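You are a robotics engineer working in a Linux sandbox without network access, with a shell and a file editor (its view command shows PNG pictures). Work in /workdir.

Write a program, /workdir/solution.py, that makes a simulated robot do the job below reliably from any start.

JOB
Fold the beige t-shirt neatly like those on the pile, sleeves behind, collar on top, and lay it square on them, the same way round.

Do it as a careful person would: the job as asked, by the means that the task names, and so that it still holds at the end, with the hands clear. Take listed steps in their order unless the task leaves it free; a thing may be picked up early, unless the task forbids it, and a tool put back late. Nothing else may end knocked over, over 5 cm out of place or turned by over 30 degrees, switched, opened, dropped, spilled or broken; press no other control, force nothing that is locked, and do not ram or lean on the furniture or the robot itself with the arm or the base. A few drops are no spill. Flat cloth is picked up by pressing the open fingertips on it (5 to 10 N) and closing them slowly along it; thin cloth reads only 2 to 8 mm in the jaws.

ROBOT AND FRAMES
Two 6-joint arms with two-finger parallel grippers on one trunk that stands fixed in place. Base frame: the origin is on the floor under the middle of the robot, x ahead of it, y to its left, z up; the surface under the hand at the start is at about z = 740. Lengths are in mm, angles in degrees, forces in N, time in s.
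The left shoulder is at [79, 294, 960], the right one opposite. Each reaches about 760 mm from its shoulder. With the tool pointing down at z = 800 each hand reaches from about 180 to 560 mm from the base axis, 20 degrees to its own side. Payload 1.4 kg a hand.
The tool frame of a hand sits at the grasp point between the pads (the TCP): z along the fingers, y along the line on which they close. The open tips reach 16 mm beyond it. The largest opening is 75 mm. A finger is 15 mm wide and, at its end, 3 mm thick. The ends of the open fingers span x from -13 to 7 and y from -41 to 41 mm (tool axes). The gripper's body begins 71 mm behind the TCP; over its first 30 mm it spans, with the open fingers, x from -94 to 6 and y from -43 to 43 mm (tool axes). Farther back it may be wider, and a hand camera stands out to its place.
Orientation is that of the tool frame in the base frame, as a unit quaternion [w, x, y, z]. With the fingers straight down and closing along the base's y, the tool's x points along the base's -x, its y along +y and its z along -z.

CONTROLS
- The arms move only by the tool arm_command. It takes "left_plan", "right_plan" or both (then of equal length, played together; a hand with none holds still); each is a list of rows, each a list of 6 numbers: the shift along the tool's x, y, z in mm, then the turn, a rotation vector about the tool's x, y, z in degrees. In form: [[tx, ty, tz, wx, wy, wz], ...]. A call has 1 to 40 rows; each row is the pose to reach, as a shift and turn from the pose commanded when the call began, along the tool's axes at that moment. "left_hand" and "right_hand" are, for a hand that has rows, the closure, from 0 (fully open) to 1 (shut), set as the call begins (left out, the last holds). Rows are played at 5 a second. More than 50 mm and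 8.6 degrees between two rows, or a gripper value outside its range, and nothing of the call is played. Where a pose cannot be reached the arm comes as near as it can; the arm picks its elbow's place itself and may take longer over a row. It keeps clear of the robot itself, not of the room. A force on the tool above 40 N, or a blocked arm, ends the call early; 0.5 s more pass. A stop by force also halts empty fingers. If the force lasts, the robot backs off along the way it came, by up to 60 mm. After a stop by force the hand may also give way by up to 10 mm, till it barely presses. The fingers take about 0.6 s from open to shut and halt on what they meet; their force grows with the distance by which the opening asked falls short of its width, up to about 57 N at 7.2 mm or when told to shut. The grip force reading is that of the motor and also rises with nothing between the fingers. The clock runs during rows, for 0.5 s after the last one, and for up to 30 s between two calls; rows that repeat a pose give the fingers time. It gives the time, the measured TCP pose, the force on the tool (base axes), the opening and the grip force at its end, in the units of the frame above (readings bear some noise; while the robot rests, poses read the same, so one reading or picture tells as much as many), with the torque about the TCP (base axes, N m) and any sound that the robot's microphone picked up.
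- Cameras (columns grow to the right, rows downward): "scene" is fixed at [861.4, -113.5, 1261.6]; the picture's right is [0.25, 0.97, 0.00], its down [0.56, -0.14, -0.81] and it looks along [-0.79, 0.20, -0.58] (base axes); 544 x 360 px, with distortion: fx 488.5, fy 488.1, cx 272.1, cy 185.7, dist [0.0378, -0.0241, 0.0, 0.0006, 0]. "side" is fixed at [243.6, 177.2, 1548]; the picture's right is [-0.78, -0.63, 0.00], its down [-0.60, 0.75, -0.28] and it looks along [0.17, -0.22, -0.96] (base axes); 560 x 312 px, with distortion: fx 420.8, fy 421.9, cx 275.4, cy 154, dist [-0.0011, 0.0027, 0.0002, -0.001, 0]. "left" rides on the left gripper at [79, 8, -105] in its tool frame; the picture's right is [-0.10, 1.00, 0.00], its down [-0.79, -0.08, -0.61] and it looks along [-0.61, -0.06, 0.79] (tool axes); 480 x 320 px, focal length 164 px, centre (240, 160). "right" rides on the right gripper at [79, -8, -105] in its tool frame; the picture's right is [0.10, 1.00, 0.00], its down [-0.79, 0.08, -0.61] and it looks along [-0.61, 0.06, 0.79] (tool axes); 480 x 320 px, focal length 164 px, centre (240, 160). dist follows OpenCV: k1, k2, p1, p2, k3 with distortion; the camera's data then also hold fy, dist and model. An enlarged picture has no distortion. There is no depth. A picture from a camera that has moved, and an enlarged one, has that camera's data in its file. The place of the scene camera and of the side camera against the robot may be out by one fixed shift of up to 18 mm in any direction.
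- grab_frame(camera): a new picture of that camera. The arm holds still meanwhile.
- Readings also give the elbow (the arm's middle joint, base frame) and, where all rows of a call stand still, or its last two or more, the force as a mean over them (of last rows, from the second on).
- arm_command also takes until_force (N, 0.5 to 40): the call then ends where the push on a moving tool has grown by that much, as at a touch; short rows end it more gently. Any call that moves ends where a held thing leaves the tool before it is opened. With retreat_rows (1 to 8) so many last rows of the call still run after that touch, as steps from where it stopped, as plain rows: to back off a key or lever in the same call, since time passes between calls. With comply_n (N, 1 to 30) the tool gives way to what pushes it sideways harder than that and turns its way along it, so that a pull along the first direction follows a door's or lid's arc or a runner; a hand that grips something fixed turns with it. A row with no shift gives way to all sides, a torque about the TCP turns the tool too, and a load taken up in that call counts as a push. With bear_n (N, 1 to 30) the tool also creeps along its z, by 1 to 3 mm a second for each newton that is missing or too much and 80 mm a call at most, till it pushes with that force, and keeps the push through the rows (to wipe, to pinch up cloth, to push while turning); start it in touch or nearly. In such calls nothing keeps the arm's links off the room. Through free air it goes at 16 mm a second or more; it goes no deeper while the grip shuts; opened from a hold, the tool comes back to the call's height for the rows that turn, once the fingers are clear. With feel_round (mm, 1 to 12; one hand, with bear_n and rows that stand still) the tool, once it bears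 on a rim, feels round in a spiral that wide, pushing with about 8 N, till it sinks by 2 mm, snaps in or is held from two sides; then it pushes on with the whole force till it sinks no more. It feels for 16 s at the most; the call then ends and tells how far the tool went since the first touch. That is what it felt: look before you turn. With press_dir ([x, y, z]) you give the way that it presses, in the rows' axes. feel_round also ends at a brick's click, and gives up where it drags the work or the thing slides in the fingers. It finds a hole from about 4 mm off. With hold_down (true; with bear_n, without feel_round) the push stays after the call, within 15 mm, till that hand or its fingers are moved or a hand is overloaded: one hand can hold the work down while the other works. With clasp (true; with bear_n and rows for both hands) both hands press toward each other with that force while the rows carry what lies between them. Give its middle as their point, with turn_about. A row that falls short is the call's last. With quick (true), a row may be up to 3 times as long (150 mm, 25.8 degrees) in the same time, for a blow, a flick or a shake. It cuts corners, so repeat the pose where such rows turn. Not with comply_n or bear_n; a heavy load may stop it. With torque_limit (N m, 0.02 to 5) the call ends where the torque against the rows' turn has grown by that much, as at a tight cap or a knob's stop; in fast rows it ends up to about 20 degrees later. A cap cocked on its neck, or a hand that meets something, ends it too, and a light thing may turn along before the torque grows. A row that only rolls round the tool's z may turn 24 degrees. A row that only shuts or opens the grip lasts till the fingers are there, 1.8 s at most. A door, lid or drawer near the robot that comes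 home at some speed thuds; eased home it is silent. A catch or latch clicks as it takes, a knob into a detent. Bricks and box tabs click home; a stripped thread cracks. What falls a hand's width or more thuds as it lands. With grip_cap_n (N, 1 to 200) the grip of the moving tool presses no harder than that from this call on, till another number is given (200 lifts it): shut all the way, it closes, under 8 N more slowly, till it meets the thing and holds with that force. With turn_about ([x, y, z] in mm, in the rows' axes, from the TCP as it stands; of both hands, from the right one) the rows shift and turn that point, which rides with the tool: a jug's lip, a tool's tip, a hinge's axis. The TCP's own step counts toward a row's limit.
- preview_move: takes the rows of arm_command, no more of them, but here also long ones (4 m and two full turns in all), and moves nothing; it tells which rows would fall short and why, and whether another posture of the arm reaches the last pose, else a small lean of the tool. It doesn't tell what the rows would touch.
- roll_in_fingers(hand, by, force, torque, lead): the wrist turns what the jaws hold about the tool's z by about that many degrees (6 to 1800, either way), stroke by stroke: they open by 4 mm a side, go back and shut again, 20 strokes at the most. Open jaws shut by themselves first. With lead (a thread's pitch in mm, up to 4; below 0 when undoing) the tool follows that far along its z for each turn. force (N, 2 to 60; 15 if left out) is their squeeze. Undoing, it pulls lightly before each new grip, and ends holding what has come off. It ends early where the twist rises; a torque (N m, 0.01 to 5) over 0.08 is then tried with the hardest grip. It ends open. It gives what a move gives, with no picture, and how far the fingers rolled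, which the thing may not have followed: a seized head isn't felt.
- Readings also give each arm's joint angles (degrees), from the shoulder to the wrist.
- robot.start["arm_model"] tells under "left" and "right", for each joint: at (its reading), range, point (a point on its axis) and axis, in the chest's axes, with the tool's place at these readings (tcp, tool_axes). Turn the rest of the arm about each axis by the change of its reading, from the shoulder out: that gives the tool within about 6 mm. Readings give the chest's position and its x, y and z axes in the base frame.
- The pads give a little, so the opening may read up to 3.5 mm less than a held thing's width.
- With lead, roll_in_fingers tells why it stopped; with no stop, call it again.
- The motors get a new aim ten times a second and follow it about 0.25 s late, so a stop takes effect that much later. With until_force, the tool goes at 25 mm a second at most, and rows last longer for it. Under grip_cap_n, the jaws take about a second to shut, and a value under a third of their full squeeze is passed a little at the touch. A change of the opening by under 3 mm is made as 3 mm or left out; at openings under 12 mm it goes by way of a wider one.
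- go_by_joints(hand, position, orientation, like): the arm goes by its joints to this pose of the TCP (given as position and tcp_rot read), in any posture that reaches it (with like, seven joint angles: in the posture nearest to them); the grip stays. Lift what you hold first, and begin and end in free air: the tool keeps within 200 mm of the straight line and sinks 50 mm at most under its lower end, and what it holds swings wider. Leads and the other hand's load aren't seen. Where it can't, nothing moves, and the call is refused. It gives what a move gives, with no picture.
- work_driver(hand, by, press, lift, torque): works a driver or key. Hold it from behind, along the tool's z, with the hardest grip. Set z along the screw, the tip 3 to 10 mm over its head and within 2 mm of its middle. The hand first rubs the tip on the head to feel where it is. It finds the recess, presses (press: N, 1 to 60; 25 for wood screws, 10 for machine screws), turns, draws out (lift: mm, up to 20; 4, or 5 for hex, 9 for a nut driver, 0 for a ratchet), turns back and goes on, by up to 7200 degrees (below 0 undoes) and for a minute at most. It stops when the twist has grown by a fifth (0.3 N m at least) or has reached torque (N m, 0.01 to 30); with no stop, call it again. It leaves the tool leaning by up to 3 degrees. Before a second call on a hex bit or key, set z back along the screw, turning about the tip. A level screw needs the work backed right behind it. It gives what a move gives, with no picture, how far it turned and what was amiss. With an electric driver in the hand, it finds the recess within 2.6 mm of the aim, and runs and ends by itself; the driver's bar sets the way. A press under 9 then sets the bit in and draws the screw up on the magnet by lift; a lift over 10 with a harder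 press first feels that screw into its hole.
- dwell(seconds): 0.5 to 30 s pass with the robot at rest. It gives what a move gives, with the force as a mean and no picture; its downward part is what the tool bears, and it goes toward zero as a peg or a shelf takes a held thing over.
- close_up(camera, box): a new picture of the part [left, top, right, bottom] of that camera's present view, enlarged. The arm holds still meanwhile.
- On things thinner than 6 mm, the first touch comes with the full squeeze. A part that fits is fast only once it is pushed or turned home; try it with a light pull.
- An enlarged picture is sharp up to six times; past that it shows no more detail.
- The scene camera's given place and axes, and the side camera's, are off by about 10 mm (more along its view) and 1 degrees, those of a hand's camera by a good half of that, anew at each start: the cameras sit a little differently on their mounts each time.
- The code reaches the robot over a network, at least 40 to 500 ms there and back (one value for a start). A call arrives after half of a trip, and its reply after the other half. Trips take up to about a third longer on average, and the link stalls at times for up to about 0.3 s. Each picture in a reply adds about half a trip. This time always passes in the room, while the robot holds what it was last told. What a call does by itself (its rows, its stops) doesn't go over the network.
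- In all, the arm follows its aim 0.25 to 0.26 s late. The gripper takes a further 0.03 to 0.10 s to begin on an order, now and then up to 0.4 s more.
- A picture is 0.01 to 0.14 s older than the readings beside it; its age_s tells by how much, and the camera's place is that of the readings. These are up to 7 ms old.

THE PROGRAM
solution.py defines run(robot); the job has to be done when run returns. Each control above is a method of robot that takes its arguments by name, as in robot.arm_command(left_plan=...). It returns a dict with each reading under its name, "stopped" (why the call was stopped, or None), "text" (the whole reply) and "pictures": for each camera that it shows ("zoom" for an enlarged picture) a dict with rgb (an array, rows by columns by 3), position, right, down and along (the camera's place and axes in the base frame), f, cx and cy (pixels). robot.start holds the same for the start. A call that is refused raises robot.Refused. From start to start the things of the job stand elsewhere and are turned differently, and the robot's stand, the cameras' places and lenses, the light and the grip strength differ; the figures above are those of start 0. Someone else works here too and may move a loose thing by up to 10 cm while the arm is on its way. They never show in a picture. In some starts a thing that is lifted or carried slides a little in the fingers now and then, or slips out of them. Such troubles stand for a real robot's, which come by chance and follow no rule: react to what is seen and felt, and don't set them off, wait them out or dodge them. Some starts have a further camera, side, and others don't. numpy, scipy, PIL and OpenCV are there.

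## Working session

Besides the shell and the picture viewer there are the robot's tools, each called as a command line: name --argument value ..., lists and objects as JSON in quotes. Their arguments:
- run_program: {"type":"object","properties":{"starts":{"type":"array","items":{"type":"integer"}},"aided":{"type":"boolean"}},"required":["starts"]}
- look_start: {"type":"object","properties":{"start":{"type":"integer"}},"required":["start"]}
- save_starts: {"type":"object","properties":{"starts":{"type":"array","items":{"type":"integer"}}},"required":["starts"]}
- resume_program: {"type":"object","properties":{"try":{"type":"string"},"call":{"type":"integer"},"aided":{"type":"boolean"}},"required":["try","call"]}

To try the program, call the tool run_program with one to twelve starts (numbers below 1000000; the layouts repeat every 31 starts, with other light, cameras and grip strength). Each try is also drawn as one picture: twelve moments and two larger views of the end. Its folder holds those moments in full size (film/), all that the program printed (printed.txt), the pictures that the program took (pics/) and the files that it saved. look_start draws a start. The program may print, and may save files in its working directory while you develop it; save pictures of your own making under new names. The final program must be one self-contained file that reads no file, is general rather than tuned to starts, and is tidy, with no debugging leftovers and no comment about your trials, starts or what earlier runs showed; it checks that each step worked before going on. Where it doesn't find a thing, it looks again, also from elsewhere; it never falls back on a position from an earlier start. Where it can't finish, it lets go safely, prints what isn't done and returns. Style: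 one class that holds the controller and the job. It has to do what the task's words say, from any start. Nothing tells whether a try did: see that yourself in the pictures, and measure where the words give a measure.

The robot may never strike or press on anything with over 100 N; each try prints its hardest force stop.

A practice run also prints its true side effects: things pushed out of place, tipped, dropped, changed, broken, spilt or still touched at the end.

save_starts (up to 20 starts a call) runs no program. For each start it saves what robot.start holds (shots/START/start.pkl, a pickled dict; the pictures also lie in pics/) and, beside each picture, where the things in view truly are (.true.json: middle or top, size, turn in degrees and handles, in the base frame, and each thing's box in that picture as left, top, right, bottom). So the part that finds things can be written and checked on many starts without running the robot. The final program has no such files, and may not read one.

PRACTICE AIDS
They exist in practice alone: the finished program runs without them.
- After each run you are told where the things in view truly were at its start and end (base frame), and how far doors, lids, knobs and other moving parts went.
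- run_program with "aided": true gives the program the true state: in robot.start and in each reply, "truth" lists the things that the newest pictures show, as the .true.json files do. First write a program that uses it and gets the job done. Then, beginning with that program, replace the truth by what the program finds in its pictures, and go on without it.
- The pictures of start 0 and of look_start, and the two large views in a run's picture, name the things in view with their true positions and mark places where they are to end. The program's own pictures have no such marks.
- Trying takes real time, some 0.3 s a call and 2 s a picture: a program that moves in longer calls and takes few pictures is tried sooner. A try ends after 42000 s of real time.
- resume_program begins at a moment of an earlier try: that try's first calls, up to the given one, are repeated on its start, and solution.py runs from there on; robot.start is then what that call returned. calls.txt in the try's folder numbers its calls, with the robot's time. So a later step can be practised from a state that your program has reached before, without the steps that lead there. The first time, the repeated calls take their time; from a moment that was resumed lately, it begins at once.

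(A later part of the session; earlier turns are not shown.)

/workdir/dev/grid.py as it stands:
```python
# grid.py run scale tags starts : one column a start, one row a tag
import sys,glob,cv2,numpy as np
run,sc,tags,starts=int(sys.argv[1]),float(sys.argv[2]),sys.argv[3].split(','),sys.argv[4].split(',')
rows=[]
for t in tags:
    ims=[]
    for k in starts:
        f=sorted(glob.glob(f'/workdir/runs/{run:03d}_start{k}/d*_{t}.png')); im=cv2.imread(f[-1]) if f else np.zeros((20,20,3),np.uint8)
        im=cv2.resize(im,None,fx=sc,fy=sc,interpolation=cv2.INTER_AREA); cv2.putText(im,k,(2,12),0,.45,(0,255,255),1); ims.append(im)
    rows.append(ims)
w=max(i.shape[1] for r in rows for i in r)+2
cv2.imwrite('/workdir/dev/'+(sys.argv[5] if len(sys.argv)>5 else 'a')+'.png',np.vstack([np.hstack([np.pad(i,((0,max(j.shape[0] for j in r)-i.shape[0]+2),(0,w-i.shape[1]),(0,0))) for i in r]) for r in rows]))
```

run_program --starts '[0,1,22,25,9,27,5,16,3,6,15,23]' --aided true

```text
start 0: the program ran to its end; ended at 146 s after 85 calls; force stops 0; side effects: none; picture: runs/017_start0/film.png
truly, at the start (base frame, mm): beige t-shirt middle [494.0, 53.0, 742.0], its own corners (two of the hem, then the upper outer ends) [[315.0, -168.0, 742.0], [227.0, 153.0, 742.0], [538.0, 327.0, 743.0], [671.0, -160.0, 743.0]], the middle of its top edge [690.0, 107.0, 742.0], 100% lying open; side handle middle [444.0, 470.0, 762.0], turned -75.0 degrees; water pan middle [230.0, 458.0, 772.0], turned -75.0 degrees; lid knob middle [343.0, 499.0, 757.0], turned -75.0 degrees; handle rest middle [438.0, 494.0, 750.0], turned -75.0 degrees; side handle middle [431.0, 518.0, 762.0], turned -75.0 degrees; folded beige t-shirt middle [522.0, -326.0, 771.0], turned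 -80.0 degrees; folded beige t-shirt middle [523.0, -318.0, 750.0], turned -83.0 degrees
truly, at the end (base frame, mm): beige t-shirt middle [521.0, -314.0, 803.0], its own corners (two of the hem, then the upper outer ends) [[506.0, -265.0, 783.0], [536.0, -305.0, 802.0], [551.0, -225.0, 795.0], [559.0, -369.0, 814.0]], the middle of its top edge [627.0, -305.0, 787.0], 21% lying open; water pan middle [230.0, 458.0, 772.0], turned -75.0 degrees; lid knob middle [343.0, 499.0, 757.0], turned -75.0 degrees; fire door middle [148.0, 594.0, 784.0], turned -75.0 degrees; handle rest middle [438.0, 494.0, 750.0], turned -75.0 degrees; folded beige t-shirt middle [522.0, -326.0, 771.0], turned -80.0 degrees; folded beige t-shirt middle [523.0, -318.0, 750.0], turned -83.0 degrees; parts stand middle [123.0, 678.0, 763.0], turned -75.0 degrees

start 1: the program ran to its end; ended at 168 s after 85 calls; force stops 0; side effects: none; picture: runs/017_start1/film.png
truly, at the start (base frame, mm): beige t-shirt middle [494.0, 124.0, 742.0], its own corners (two of the hem, then the upper outer ends) [[315.0, -98.0, 742.0], [227.0, 224.0, 742.0], [538.0, 398.0, 743.0], [671.0, -89.0, 743.0]], the middle of its top edge [690.0, 178.0, 742.0], 100% lying open; folded beige t-shirt middle [508.0, -275.0, 771.0], turned -81.0 degrees; folded beige t-shirt middle [509.0, -267.0, 750.0], turned -84.0 degrees; water pan middle [230.0, 529.0, 772.0], turned -75.0 degrees; side handle middle [444.0, 541.0, 762.0], turned -75.0 degrees; lid knob middle [343.0, 570.0, 757.0], turned -75.0 degrees; handle rest middle [438.0, 565.0, 750.0], turned -75.0 degrees; side handle middle [431.0, 589.0, 762.0], turned -75.0 degrees
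truly, at the end (base frame, mm): beige t-shirt middle [447.0, 197.0, 752.0], its own corners (two of the hem, then the upper outer ends) [[248.0, 246.0, 742.0], [445.0, 281.0, 760.0], [523.0, 139.0, 752.0], [433.0, 221.0, 761.0]], the middle of its top edge [600.0, 170.0, 742.0], 41% lying open; water pan middle [230.0, 529.0, 772.0], turned -75.0 degrees; lid knob middle [343.0, 570.0, 757.0], turned -75.0 degrees; fire door middle [148.0, 664.0, 784.0], turned -75.0 degrees; folded beige t-shirt middle [508.0, -275.0, 771.0], turned -81.0 degrees; handle rest middle [438.0, 565.0, 750.0], turned -75.0 degrees; folded beige t-shirt middle [509.0, -267.0, 750.0], turned -84.0 degrees; smoker lid middle [349.0, 717.0, 775.0], turned -75.0 degrees; parts stand middle [123.0, 748.0, 763.0], turned -75.0 degrees

start 22: the program ran to its end; ended at 146 s after 87 calls; force stops 0; side effects: none; picture: runs/017_start22/film.png
truly, at the start (base frame, mm): beige t-shirt middle [459.0, -53.0, 742.0], its own corners (two of the hem, then the upper outer ends) [[279.0, -274.0, 742.0], [191.0, 47.0, 742.0], [503.0, 221.0, 743.0], [636.0, -266.0, 743.0]], the middle of its top edge [654.0, 1.0, 742.0], 100% lying open; water pan middle [194.0, 352.0, 772.0], turned -75.0 degrees; lid knob middle [307.0, 393.0, 757.0], turned -75.0 degrees; side handle middle [409.0, 364.0, 762.0], turned -75.0 degrees; folded beige t-shirt middle [473.0, -506.0, 771.0], turned -92.0 degrees; folded beige t-shirt middle [475.0, -501.0, 750.0], turned -94.0 degrees; handle rest middle [402.0, 388.0, 750.0], turned -75.0 degrees; side handle middle [396.0, 412.0, 762.0], turned -75.0 degrees
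truly, at the end (base frame, mm): beige t-shirt middle [471.0, -494.0, 795.0], its own corners (two of the hem, then the upper outer ends) [[597.0, -467.0, 763.0], [510.0, -524.0, 783.0], [486.0, -465.0, 810.0], [502.0, -362.0, 741.0]], the middle of its top edge [566.0, -518.0, 796.0], 29% lying open; lid knob middle [307.0, 393.0, 757.0], turned -75.0 degrees; water pan middle [194.0, 352.0, 772.0], turned -75.0 degrees; smoker lid middle [314.0, 540.0, 775.0], turned -75.0 degrees; side handle middle [396.0, 412.0, 762.0], turned -75.0 degrees; side handle middle [409.0, 364.0, 762.0], turned -75.0 degrees; handle rest middle [402.0, 388.0, 750.0], turned -75.0 degrees; folded beige t-shirt middle [473.0, -506.0, 771.0], turned -92.0 degrees; folded beige t-shirt middle [475.0, -501.0, 750.0], turned -94.0 degrees; leaflet middle [606.0, 605.0, 873.0], turned -75.0 degrees

start 25: the program ran to its end; ended at 154 s after 85 calls; force stops 0; side effects: none; picture: runs/017_start25/film.png
truly, at the start (base frame, mm): beige t-shirt middle [530.0, 89.0, 742.0], its own corners (two of the hem, then the upper outer ends) [[350.0, -133.0, 742.0], [262.0, 188.0, 742.0], [574.0, 363.0, 743.0], [707.0, -124.0, 743.0]], the middle of its top edge [725.0, 142.0, 742.0], 100% lying open; water pan middle [265.0, 493.0, 772.0], turned -75.0 degrees; lid knob middle [378.0, 535.0, 757.0], turned -75.0 degrees; side handle middle [480.0, 505.0, 762.0], turned -75.0 degrees; handle rest middle [473.0, 530.0, 750.0], turned -75.0 degrees; side handle middle [466.0, 554.0, 762.0], turned -75.0 degrees; folded beige t-shirt middle [551.0, -290.0, 771.0], turned -70.0 degrees; folded beige t-shirt middle [550.0, -280.0, 750.0], turned -73.0 degrees
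truly, at the end (base frame, mm): beige t-shirt middle [490.0, 137.0, 752.0], its own corners (two of the hem, then the upper outer ends) [[276.0, 140.0, 742.0], [479.0, 214.0, 792.0], [571.0, 99.0, 765.0], [487.0, 147.0, 763.0]], the middle of its top edge [647.0, 145.0, 742.0], 45% lying open; water pan middle [265.0, 493.0, 772.0], turned -75.0 degrees; lid knob middle [378.0, 535.0, 757.0], turned -75.0 degrees; fire door middle [183.0, 629.0, 784.0], turned -75.0 degrees; side handle middle [480.0, 505.0, 762.0], turned -75.0 degrees; side handle middle [466.0, 554.0, 762.0], turned -75.0 degrees; handle rest middle [473.0, 530.0, 750.0], turned -75.0 degrees; smoker lid middle [385.0, 682.0, 775.0], turned -75.0 degrees; folded beige t-shirt middle [551.0, -290.0, 771.0], turned -70.0 degrees; folded beige t-shirt middle [550.0, -280.0, 750.0], turned -73.0 degrees; parts stand middle [158.0, 713.0, 763.0], turned -75.0 degrees

start 9: the program ran to its end; ended at 171 s after 85 calls; force stops 0; side effects: none; picture: runs/017_start9/film.png
truly, at the start (base frame, mm): beige t-shirt middle [459.0, 18.0, 742.0], its own corners (two of the hem, then the upper outer ends) [[279.0, -204.0, 742.0], [191.0, 118.0, 742.0], [503.0, 292.0, 743.0], [636.0, -195.0, 743.0]], the middle of its top edge [654.0, 72.0, 742.0], 100% lying open; side handle middle [409.0, 435.0, 762.0], turned -75.0 degrees; lid knob middle [307.0, 464.0, 757.0], turned -75.0 degrees; water pan middle [194.0, 423.0, 772.0], turned -75.0 degrees; handle rest middle [402.0, 459.0, 750.0], turned -75.0 degrees; side handle middle [396.0, 483.0, 762.0], turned -75.0 degrees; folded beige t-shirt middle [471.0, -390.0, 771.0], turned -86.0 degrees; folded beige t-shirt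 middle [473.0, -384.0, 750.0], turned -89.0 degrees; smoker lid middle [314.0, 611.0, 775.0], turned -75.0 degrees
truly, at the end (base frame, mm): beige t-shirt middle [462.0, -391.0, 794.0], its own corners (two of the hem, then the upper outer ends) [[536.0, -330.0, 787.0], [585.0, -475.0, 773.0], [531.0, -544.0, 746.0], [495.0, -417.0, 788.0]], the middle of its top edge [553.0, -355.0, 783.0], 32% lying open; water pan middle [194.0, 423.0, 772.0], turned -75.0 degrees; side handle middle [409.0, 435.0, 762.0], turned -75.0 degrees; handle rest middle [402.0, 459.0, 750.0], turned -75.0 degrees; folded beige t-shirt middle [471.0, -390.0, 771.0], turned -86.0 degrees; folded beige t-shirt middle [473.0, -384.0, 750.0], turned -89.0 degrees; parts stand middle [88.0, 642.0, 763.0], turned -75.0 degrees; leaflet middle [606.0, 675.0, 873.0], turned -75.0 degrees

start 27: the program ran to its end; ended at 149 s after 107 calls; force stops 0; side effects: none; picture: runs/017_start27/film.png
truly, at the start (base frame, mm): beige t-shirt middle [494.0, 53.0, 742.0], its own corners (two of the hem, then the upper outer ends) [[315.0, -168.0, 742.0], [227.0, 153.0, 742.0], [538.0, 327.0, 743.0], [671.0, -160.0, 743.0]], the middle of its top edge [690.0, 107.0, 742.0], 100% lying open; side handle middle [444.0, 470.0, 762.0], turned -75.0 degrees; water pan middle [230.0, 458.0, 772.0], turned -75.0 degrees; lid knob middle [343.0, 499.0, 757.0], turned -75.0 degrees; handle rest middle [438.0, 494.0, 750.0], turned -75.0 degrees; side handle middle [431.0, 518.0, 762.0], turned -75.0 degrees; folded beige t-shirt middle [576.0, -368.0, 771.0], turned -87.0 degrees; folded beige t-shirt middle [578.0, -362.0, 750.0], turned -90.0 degrees
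truly, at the end (base frame, mm): beige t-shirt middle [717.0, -295.0, 780.0], its own corners (two of the hem, then the upper outer ends) [[823.0, -288.0, 742.0], [711.0, -233.0, 800.0], [694.0, -363.0, 743.0], [549.0, -318.0, 785.0]], the middle of its top edge [724.0, -273.0, 741.0], 21% lying open; water pan middle [230.0, 458.0, 772.0], turned -75.0 degrees; fire door middle [148.0, 594.0, 784.0], turned -75.0 degrees; folded beige t-shirt middle [577.0, -368.0, 771.0], turned -87.0 degrees; parts stand middle [123.0, 678.0, 763.0], turned -75.0 degrees; folded beige t-shirt middle [578.0, -362.0, 750.0], turned -90.0 degrees

start 5: the program ran to its end; ended at 154 s after 92 calls; force stops 0; side effects: none; picture: runs/017_start5/film.png
truly, at the start (base frame, mm): beige t-shirt middle [459.0, -53.0, 742.0], its own corners (two of the hem, then the upper outer ends) [[279.0, -274.0, 742.0], [191.0, 47.0, 742.0], [503.0, 221.0, 743.0], [636.0, -266.0, 743.0]], the middle of its top edge [654.0, 1.0, 742.0], 100% lying open; water pan middle [194.0, 352.0, 772.0], turned -75.0 degrees; side handle middle [409.0, 364.0, 762.0], turned -75.0 degrees; lid knob middle [307.0, 393.0, 757.0], turned -75.0 degrees; handle rest middle [402.0, 388.0, 750.0], turned -75.0 degrees; side handle middle [396.0, 412.0, 762.0], turned -75.0 degrees; folded beige t-shirt middle [478.0, -476.0, 771.0], turned -73.0 degrees; folded beige t-shirt middle [478.0, -466.0, 750.0], turned -76.0 degrees
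truly, at the end (base frame, mm): beige t-shirt middle [475.0, -476.0, 808.0], its own corners (two of the hem, then the upper outer ends) [[405.0, -423.0, 783.0], [402.0, -530.0, 794.0], [512.0, -463.0, 782.0], [505.0, -501.0, 814.0]], the middle of its top edge [546.0, -486.0, 838.0], 20% lying open; lid knob middle [307.0, 393.0, 757.0], turned -75.0 degrees; water pan middle [194.0, 352.0, 772.0], turned -75.0 degrees; smoker lid middle [314.0, 540.0, 775.0], turned -75.0 degrees; side handle middle [396.0, 412.0, 762.0], turned -75.0 degrees; side handle middle [409.0, 364.0, 762.0], turned -75.0 degrees; handle rest middle [402.0, 388.0, 750.0], turned -75.0 degrees; folded beige t-shirt middle [478.0, -476.0, 771.0], turned -73.0 degrees; folded beige t-shirt middle [478.0, -466.0, 750.0], turned -76.0 degrees; parts stand middle [88.0, 572.0, 763.0], turned -75.0 degrees; leaflet middle [606.0, 605.0, 873.0], turned -75.0 degrees

start 16: the program ran to its end; ended at 141 s after 85 calls; force stops 0; side effects: none; picture: runs/017_start16/film.png
truly, at the start (base frame, mm): beige t-shirt middle [530.0, 89.0, 742.0], its own corners (two of the hem, then the upper outer ends) [[350.0, -133.0, 742.0], [262.0, 188.0, 742.0], [574.0, 363.0, 743.0], [707.0, -124.0, 743.0]], the middle of its top edge [725.0, 142.0, 742.0], 100% lying open; folded beige t-shirt middle [551.0, -345.0, 771.0], turned -85.0 degrees; water pan middle [265.0, 493.0, 772.0], turned -75.0 degrees; folded beige t-shirt middle [552.0, -338.0, 750.0], turned -87.0 degrees; lid knob middle [378.0, 535.0, 757.0], turned -75.0 degrees; side handle middle [480.0, 505.0, 762.0], turned -75.0 degrees
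truly, at the end (base frame, mm): beige t-shirt middle [550.0, -328.0, 813.0], its own corners (two of the hem, then the upper outer ends) [[458.0, -293.0, 785.0], [536.0, -227.0, 779.0], [605.0, -306.0, 830.0], [566.0, -285.0, 790.0]], the middle of its top edge [638.0, -392.0, 840.0], 16% lying open; water pan middle [265.0, 493.0, 772.0], turned -75.0 degrees; fire door middle [183.0, 629.0, 784.0], turned -75.0 degrees; side handle middle [480.0, 505.0, 762.0], turned -75.0 degrees; side handle middle [466.0, 554.0, 762.0], turned -75.0 degrees; handle rest middle [473.0, 530.0, 750.0], turned -75.0 degrees; smoker lid middle [385.0, 682.0, 775.0], turned -75.0 degrees; folded beige t-shirt middle [551.0, -345.0, 771.0], turned -85.0 degrees; folded beige t-shirt middle [552.0, -338.0, 750.0], turned -87.0 degrees; parts stand middle [158.0, 713.0, 763.0], turned -75.0 degrees

start 3: the program ran to its end; ended at 159 s after 85 calls; force stops 0; side effects: none; picture: runs/017_start3/film.png
truly, at the start (base frame, mm): beige t-shirt middle [459.0, 89.0, 742.0], its own corners (two of the hem, then the upper outer ends) [[279.0, -133.0, 742.0], [191.0, 188.0, 742.0], [503.0, 363.0, 743.0], [636.0, -124.0, 743.0]], the middle of its top edge [654.0, 142.0, 742.0], 100% lying open; side handle middle [409.0, 505.0, 762.0], turned -75.0 degrees; lid knob middle [307.0, 535.0, 757.0], turned -75.0 degrees; water pan middle [194.0, 493.0, 772.0], turned -75.0 degrees; handle rest middle [402.0, 530.0, 750.0], turned -75.0 degrees; side handle middle [396.0, 554.0, 762.0], turned -75.0 degrees; folded beige t-shirt middle [482.0, -295.0, 771.0], turned -81.0 degrees; folded beige t-shirt middle [482.0, -288.0, 750.0], turned -83.0 degrees
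truly, at the end (base frame, mm): beige t-shirt middle [468.0, -273.0, 795.0], its own corners (two of the hem, then the upper outer ends) [[529.0, -222.0, 783.0], [544.0, -281.0, 795.0], [474.0, -245.0, 810.0], [497.0, -147.0, 741.0]], the middle of its top edge [564.0, -270.0, 785.0], 29% lying open; water pan middle [194.0, 493.0, 772.0], turned -75.0 degrees; lid knob middle [307.0, 535.0, 757.0], turned -75.0 degrees; side handle middle [409.0, 505.0, 762.0], turned -75.0 degrees; handle rest middle [402.0, 530.0, 750.0], turned -75.0 degrees; folded beige t-shirt middle [482.0, -295.0, 771.0], turned -81.0 degrees; smoker lid middle [314.0, 682.0, 775.0], turned -75.0 degrees; folded beige t-shirt middle [482.0, -288.0, 750.0], turned -83.0 degrees

start 6: the program ran to its end; ended at 177 s after 85 calls; force stops 1, the hardest at 40 N; side effects: none; picture: runs/017_start6/film.png
truly, at the start (base frame, mm): beige t-shirt middle [459.0, 160.0, 742.0], its own corners (two of the hem, then the upper outer ends) [[279.0, -62.0, 742.0], [191.0, 259.0, 742.0], [503.0, 433.0, 743.0], [636.0, -54.0, 743.0]], the middle of its top edge [654.0, 213.0, 742.0], 100% lying open; folded beige t-shirt middle [487.0, -283.0, 771.0], turned -88.0 degrees; folded beige t-shirt middle [489.0, -277.0, 750.0], turned -90.0 degrees; water pan middle [194.0, 564.0, 772.0], turned -75.0 degrees; side handle middle [409.0, 576.0, 762.0], turned -75.0 degrees; lid knob middle [307.0, 605.0, 757.0], turned -75.0 degrees; handle rest middle [402.0, 600.0, 750.0], turned -75.0 degrees; side handle middle [396.0, 624.0, 762.0], turned -75.0 degrees
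truly, at the end (base frame, mm): beige t-shirt middle [498.0, -270.0, 798.0], its own corners (two of the hem, then the upper outer ends) [[600.0, -193.0, 780.0], [579.0, -272.0, 783.0], [491.0, -324.0, 782.0], [505.0, -321.0, 800.0]], the middle of its top edge [584.0, -291.0, 806.0], 27% lying open; water pan middle [194.0, 564.0, 772.0], turned -75.0 degrees; lid knob middle [307.0, 605.0, 757.0], turned -75.0 degrees; handle rest middle [402.0, 600.0, 750.0], turned -75.0 degrees; folded beige t-shirt middle [487.0, -283.0, 771.0], turned -88.0 degrees; folded beige t-shirt middle [489.0, -277.0, 750.0], turned -90.0 degrees; fire door middle [112.0, 700.0, 784.0], turned -75.0 degrees; smoker lid middle [314.0, 752.0, 775.0], turned -75.0 degrees

start 15: the program ran to its end; ended at 139 s after 107 calls; force stops 0; side effects: none; picture: runs/017_start15/film.png
truly, at the start (base frame, mm): beige t-shirt middle [459.0, 18.0, 742.0], its own corners (two of the hem, then the upper outer ends) [[279.0, -204.0, 742.0], [191.0, 118.0, 742.0], [503.0, 292.0, 743.0], [636.0, -195.0, 743.0]], the middle of its top edge [654.0, 72.0, 742.0], 100% lying open; folded beige t-shirt middle [519.0, -383.0, 771.0], turned -62.0 degrees; folded beige t-shirt middle [521.0, -376.0, 750.0], turned -65.0 degrees; water pan middle [194.0, 423.0, 772.0], turned -75.0 degrees; side handle middle [409.0, 435.0, 762.0], turned -75.0 degrees; lid knob middle [307.0, 464.0, 757.0], turned -75.0 degrees; handle rest middle [402.0, 459.0, 750.0], turned -75.0 degrees; side handle middle [396.0, 483.0, 762.0], turned -75.0 degrees
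truly, at the end (base frame, mm): beige t-shirt middle [562.0, -391.0, 813.0], its own corners (two of the hem, then the upper outer ends) [[519.0, -448.0, 789.0], [457.0, -371.0, 791.0], [619.0, -422.0, 838.0], [622.0, -373.0, 791.0]], the middle of its top edge [634.0, -397.0, 784.0], 21% lying open; lid knob middle [307.0, 464.0, 757.0], turned -75.0 degrees; water pan middle [194.0, 423.0, 772.0], turned -75.0 degrees; side handle middle [409.0, 435.0, 762.0], turned -75.0 degrees; handle rest middle [402.0, 459.0, 750.0], turned -75.0 degrees; fire door middle [112.0, 558.0, 784.0], turned -75.0 degrees; smoker lid middle [314.0, 611.0, 775.0], turned -75.0 degrees; folded beige t-shirt middle [519.0, -383.0, 771.0], turned -62.0 degrees; folded beige t-shirt middle [521.0, -376.0, 750.0], turned -65.0 degrees; parts stand middle [88.0, 642.0, 763.0], turned -75.0 degrees

start 23: the program ran to its end; ended at 174 s after 87 calls; force stops 0; side effects: none; picture: runs/017_start23/film.png
truly, at the start (base frame, mm): beige t-shirt middle [459.0, -53.0, 742.0], its own corners (two of the hem, then the upper outer ends) [[279.0, -274.0, 742.0], [191.0, 47.0, 742.0], [503.0, 221.0, 743.0], [636.0, -266.0, 743.0]], the middle of its top edge [654.0, 1.0, 742.0], 100% lying open; water pan middle [194.0, 352.0, 772.0], turned -75.0 degrees; side handle middle [409.0, 364.0, 762.0], turned -75.0 degrees; lid knob middle [307.0, 393.0, 757.0], turned -75.0 degrees; folded beige t-shirt middle [551.0, -476.0, 771.0], turned -100.0 degrees; folded beige t-shirt middle [554.0, -472.0, 750.0], turned -102.0 degrees; handle rest middle [402.0, 388.0, 750.0], turned -75.0 degrees; side handle middle [396.0, 412.0, 762.0], turned -75.0 degrees
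truly, at the end (base frame, mm): beige t-shirt middle [552.0, -480.0, 794.0], its own corners (two of the hem, then the upper outer ends) [[619.0, -432.0, 786.0], [624.0, -531.0, 783.0], [620.0, -647.0, 741.0], [549.0, -508.0, 789.0]], the middle of its top edge [649.0, -476.0, 796.0], 32% lying open; lid knob middle [307.0, 393.0, 757.0], turned -75.0 degrees; water pan middle [194.0, 352.0, 772.0], turned -75.0 degrees; smoker lid middle [314.0, 540.0, 775.0], turned -75.0 degrees; side handle middle [396.0, 412.0, 762.0], turned -75.0 degrees; fire door middle [112.0, 488.0, 784.0], turned -75.0 degrees; side handle middle [409.0, 364.0, 762.0], turned -75.0 degrees; handle rest middle [402.0, 388.0, 750.0], turned -75.0 degrees; parts stand middle [88.0, 572.0, 763.0], turned -75.0 degrees; folded beige t-shirt middle [551.0, -476.0, 771.0], turned -100.0 degrees; folded beige t-shirt middle [554.0, -472.0, 750.0], turned -102.0 degrees; leaflet middle [606.0, 605.0, 873.0], turned -75.0 degrees
```

```bash
cd /workdir; python3 dev/grid.py 17 .8 top_right,top_packet,final 0,5,16,15,1,22 a;  python3 dev/grid.py 17 .8 top_right,top_packet,final 27,3,25,9,6,23 b; grep -A30 Traceback runs/017_*/log.txt | grep Error; grep "\.\. " runs/017_*/log.txt | cut -c9-220; grep "hem inset\|survey packet" runs/017_*/log.txt | cut -c9-130
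```

```text
_start1/log.txt:[67 t=134]    .. None ["right hand out of reach, approached as far as the arm can: row 6 (row 6: the arm would meet the robot's body; short by 17.0 mm and 2.0 degrees)"]
_start15/log.txt:[43 t=79]    .. None ['right hand out of reach, approached as far as the arm can: row 9 (row 9: the arm would meet the other arm; short by 12.0 mm and 2.0 degrees)']
_start15/log.txt:[44 t=81]    .. stopped in row 1 (left hand): the arm was blocked (hand on the other arm); the commanded pose is now the measured one ['left hand out of reach, approached as far as the arm can: r
_start15/log.txt:[45 t=83]    .. None ['left hand out of reach, approached as far as the arm can: row 6 (row 6: the arm would meet the other arm; short by 10.0 mm and 0.0 degrees)', 'right hand out of reach, appr
_start15/log.txt:[49 t=86]    .. None ['left hand out of reach, approached as far as the arm can: row 1 (row 1: the arm would meet the other arm; short by 15.0 mm and 1.0 degrees)', 'the right forearm leant on so
_start15/log.txt:[54 t=89]    .. stopped in row 4 (left hand): the arm was blocked (arm near the other arm); the commanded pose is now the measured one ['stopped in row 4 (left hand): the arm was blocked (arm nea
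_start27/log.txt:[43 t=80]    .. None ['left hand out of reach, approached as far as the arm can: row 9 (row 9: the arm would meet the other arm; short by 18.0 mm and 1.0 degrees)', 'right hand out of reach, appr
_start27/log.txt:[44 t=84]    .. stopped in row 1 (left hand): the arm was blocked (hand on the other arm); the commanded pose is now the measured one ['left hand out of reach, approached as far as the arm can: r
_start27/log.txt:[45 t=85]    .. None ['left hand out of reach, approached as far as the arm can: row 4 (row 4: the arm would meet the other arm; short by 18.0 mm and 0.0 degrees)']
_start27/log.txt:[49 t=88]    .. None ['left hand out of reach, approached as far as the arm can: row 1 (row 1: the arm would meet the other arm; short by 20.0 mm and 1.0 degrees)']
_start27/log.txt:[54 t=91]    .. None ['left hand out of reach, approached as far as the arm can: row 3 (row 3: the arm would meet the other arm; short by 3.0 mm and 6.0 degrees)']
_start27/log.txt:[72 t=132]    .. None ['right hand out of reach, approached as far as the arm can: row 11 (row 11: the arm is stretched; short by 3.0 mm and 6.0 degrees)']
_start27/log.txt:[75 t=135]    .. None ['right hand out of reach, approached as far as the arm can: row 11 (row 11: the arm is stretched; short by 2.0 mm and 5.0 degrees)']
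_start6/log.txt:[45 t=100]    .. stopped in row 4 (left hand): the force on the tool passed its limit at 40 N (the readings are from after the stop); the commanded pose is now the measured one ['stopped in row 4 
_start0/log.txt:[43 t=79] hem inset {'right': 14, 'left': 14} [266.   -7.6  16.5] 144.5
_start0/log.txt:[65 t=114] survey packet [167.6 -32.5  15.6  68.9  94.   71.8 104.5 234.7]
_start1/log.txt:[43 t=90] hem inset {'right': 14, 'left': 14} [291.4  33.8  15.4] 235.0
_start1/log.txt:[65 t=127] survey packet [118.8  86.1  15.5  94.5  88.3  88.9 104.5 189.7]
_start15/log.txt:[43 t=79] hem inset {'right': 70, 'left': 70} [226.7 -44.8  16.2] 164.0
_start15/log.txt:[65 t=107] survey packet [143.4 -79.8  16.4  66.7  86.8  89.1  93.6 157.9]
_start16/log.txt:[43 t=78] hem inset {'right': 14, 'left': 14} [323.    3.6  21.9] 232.0
_start16/log.txt:[65 t=107] survey packet [174.6  29.1  21.  106.1 105.   80.4 117.3 191.6]
_start22/log.txt:[43 t=78] hem inset {'right': 14, 'left': 24} [ 222.4 -114.1   13.7] 144.0
_start22/log.txt:[65 t=108] survey packet [ 154.2 -136.4   16.1   62.    97.5   68.1   96.4  242.1]
_start23/log.txt:[43 t=93] hem inset {'right': 14, 'left': 24} [ 234.2 -118.3   16.5] 179.0
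_start23/log.txt:[65 t=133] survey packet [ 158.2 -149.    16.7   99.7   94.3  100.3   95.4  239. ]
_start25/log.txt:[43 t=83] hem inset {'right': 14, 'left': 14} [310.3   1.1  18.6] 251.0
_start25/log.txt:[65 t=115] survey packet [195.2  19.   18.   86.   87.6 109.4 109.3 144.4]
_start27/log.txt:[43 t=80] hem inset {'right': 70, 'left': 70} [259.7  -3.   18.8] 166.5
_start27/log.txt:[65 t=111] survey packet [172.3 -27.7  15.8  80.6  91.4  80.9  88.4 155.4]
_start3/log.txt:[43 t=84] hem inset {'right': 14, 'left': 14} [228.5  41.6  18.1] 132.5
_start3/log.txt:[65 t=122] survey packet [157.6   5.2  14.8  67.5  92.6  74.5 100.  251.1]
_start5/log.txt:[43 t=81] hem inset {'right': 14, 'left': 49} [ 233.5 -117.7   14.6] 188.0
_start5/log.txt:[65 t=116] survey packet [ 160.4 -126.9   14.2  103.9   99.    84.2   87.   233.3]
_start6/log.txt:[43 t=96] hem inset {'right': 14, 'left': 14} [229.9  96.9  17.3] 190.0
_start6/log.txt:[65 t=135] survey packet [112.8  83.   12.4  93.4  80.3  78.6 105.9 218.8]
_start9/log.txt:[43 t=89] hem inset {'right': 14, 'left': 14} [220.3 -44.4  18.3] 126.0
_start9/log.txt:[65 t=131] survey packet [156.6 -50.8  13.4  63.7  98.8  54.8  98.  243.7]
```

View /workdir/dev/a.png

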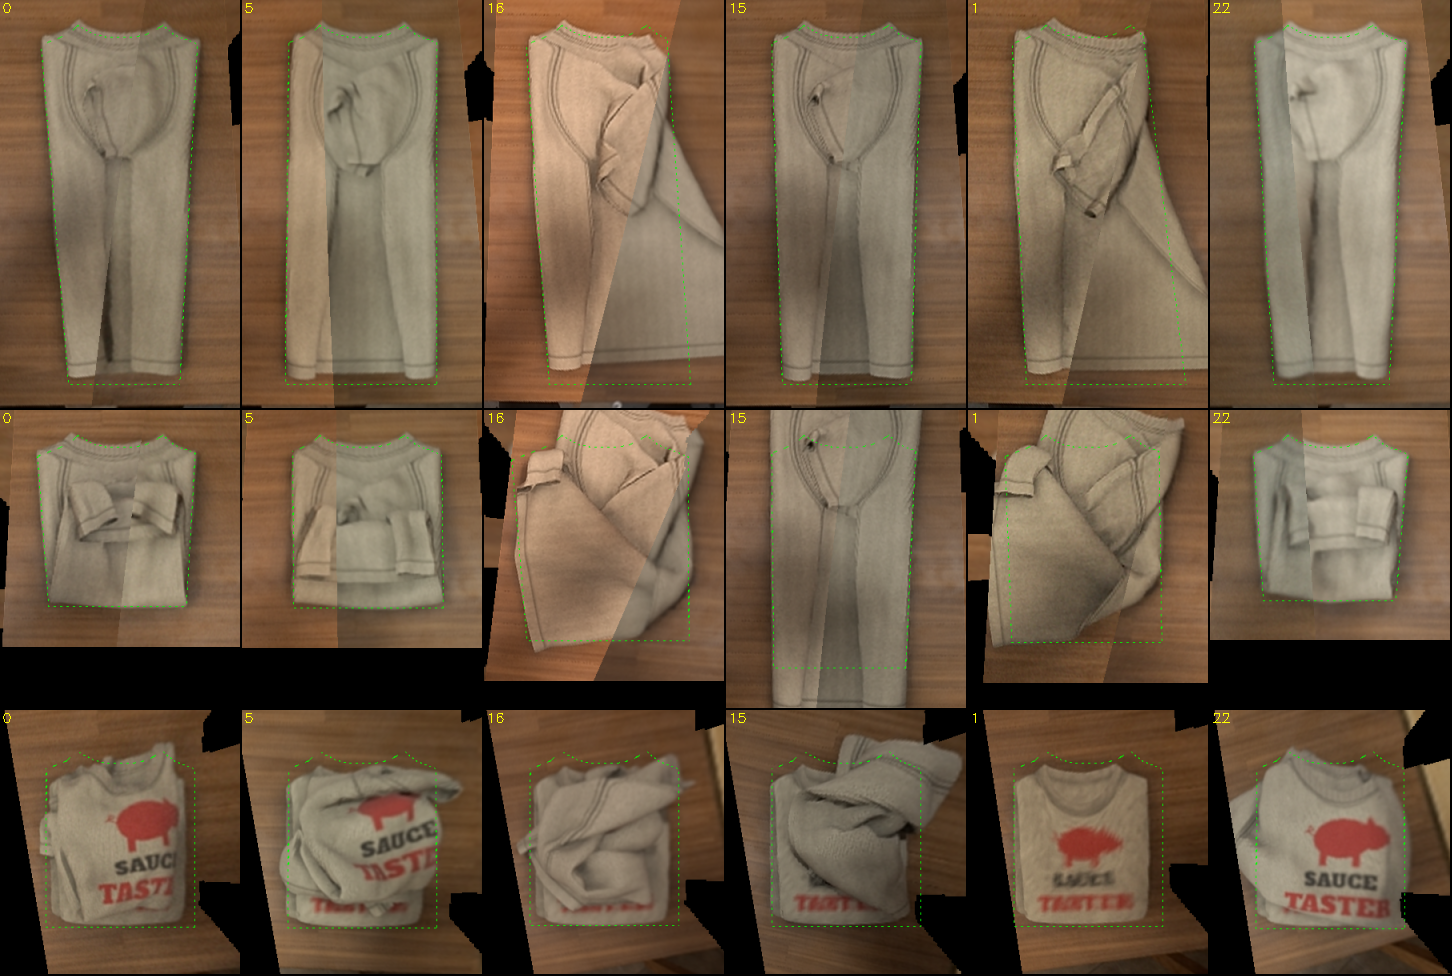

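View /workdir/dev/b.png

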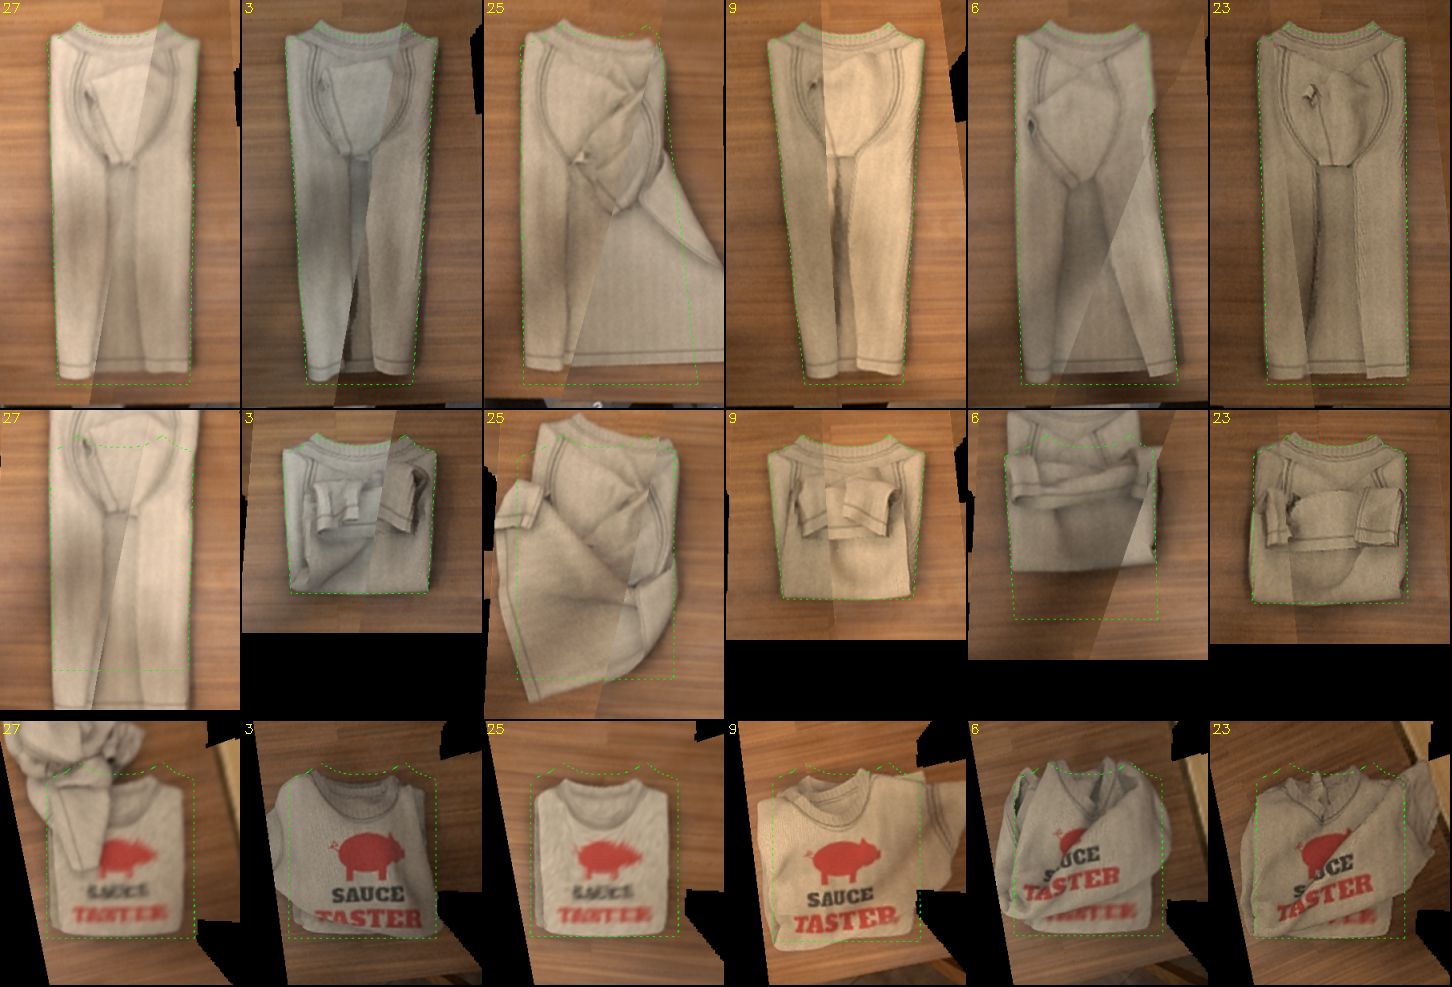

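```bash
cd /workdir; ls dev runs | head -100; cat dev/mk.sh; wc -l dev/*.py
```

```text
dev:
a.png
apex.py
b.png
ba.py
base.py
cal.py
cal12.pkl
cal16.pkl
cal4.pkl
cal9.pkl
core.py
core_v1.py
e1.py
e10.py
e11.py
e12.py
e13.py
e14.py
e2.py
e3.py
e4.py
e5.py
e6.py
e7.py
e8.py
e9.py
fake.py
grid.py
hooks.py
jfit.py
jfit2.py
jfit3.py
job.py
job_v1.py
job_v2.py
kin.py
mk.sh
mont.py
off.py
ov.py
pnp.py
rect.py
sheet.py
sig.py
t.py
t2.py
t3.py
tile.py
tops.py
views.pkl

runs:
002_start1
004_start0
005_start0
005_start12
005_start24
006_start0
006_start12
006_start24
006_start4
006_start8
006_start9
007_start0
007_start12
007_start24
007_start4
007_start8
007_start9
008_start12
008_start16
008_start4
008_start9
009_start0
009_start12
009_start25
009_start5
009_start6
009_start9
010_start6
011_start0
011_start1
011_start15
011_start16
011_start22
011_start23
011_start25
011_start27
011_start3
011_start5
011_start6
011_start9
012_start0
012_start27
012_start3
012_start5
012_start6
012_start9
013_start6
cd /workdir && cat dev/core.py dev/job.py dev/sig.py dev/cal.py dev/hooks.py dev/$1.py > solution.py && python3 -c "import ast;ast.parse(open('solution.py').read())"
    31 dev/apex.py
    39 dev/ba.py
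   167 dev/base.py
     1 dev/cal.py
   482 dev/core.py
   441 dev/core_v1.py
    22 dev/e1.py
    20 dev/e10.py
     8 dev/e11.py
    12 dev/e12.py
    11 dev/e13.py
    11 dev/e14.py
    26 dev/e2.py
    16 dev/e3.py
     5 dev/e4.py
    11 dev/e5.py
     7 dev/e6.py
    13 dev/e7.py
    12 dev/e8.py
    10 dev/e9.py
    41 dev/fake.py
    12 dev/grid.py
    46 dev/hooks.py
    52 dev/jfit.py
    45 dev/jfit2.py
    42 dev/jfit3.py
   237 dev/job.py
    78 dev/job_v1.py
   200 dev/job_v2.py
    44 dev/kin.py
    10 dev/mont.py
    16 dev/off.py
    12 dev/ov.py
    65 dev/pnp.py
    24 dev/rect.py
    12 dev/sheet.py
     3 dev/sig.py
    20 dev/t.py
    49 dev/t2.py
    25 dev/t3.py
     9 dev/tile.py
    15 dev/tops.py
  2402 total
```

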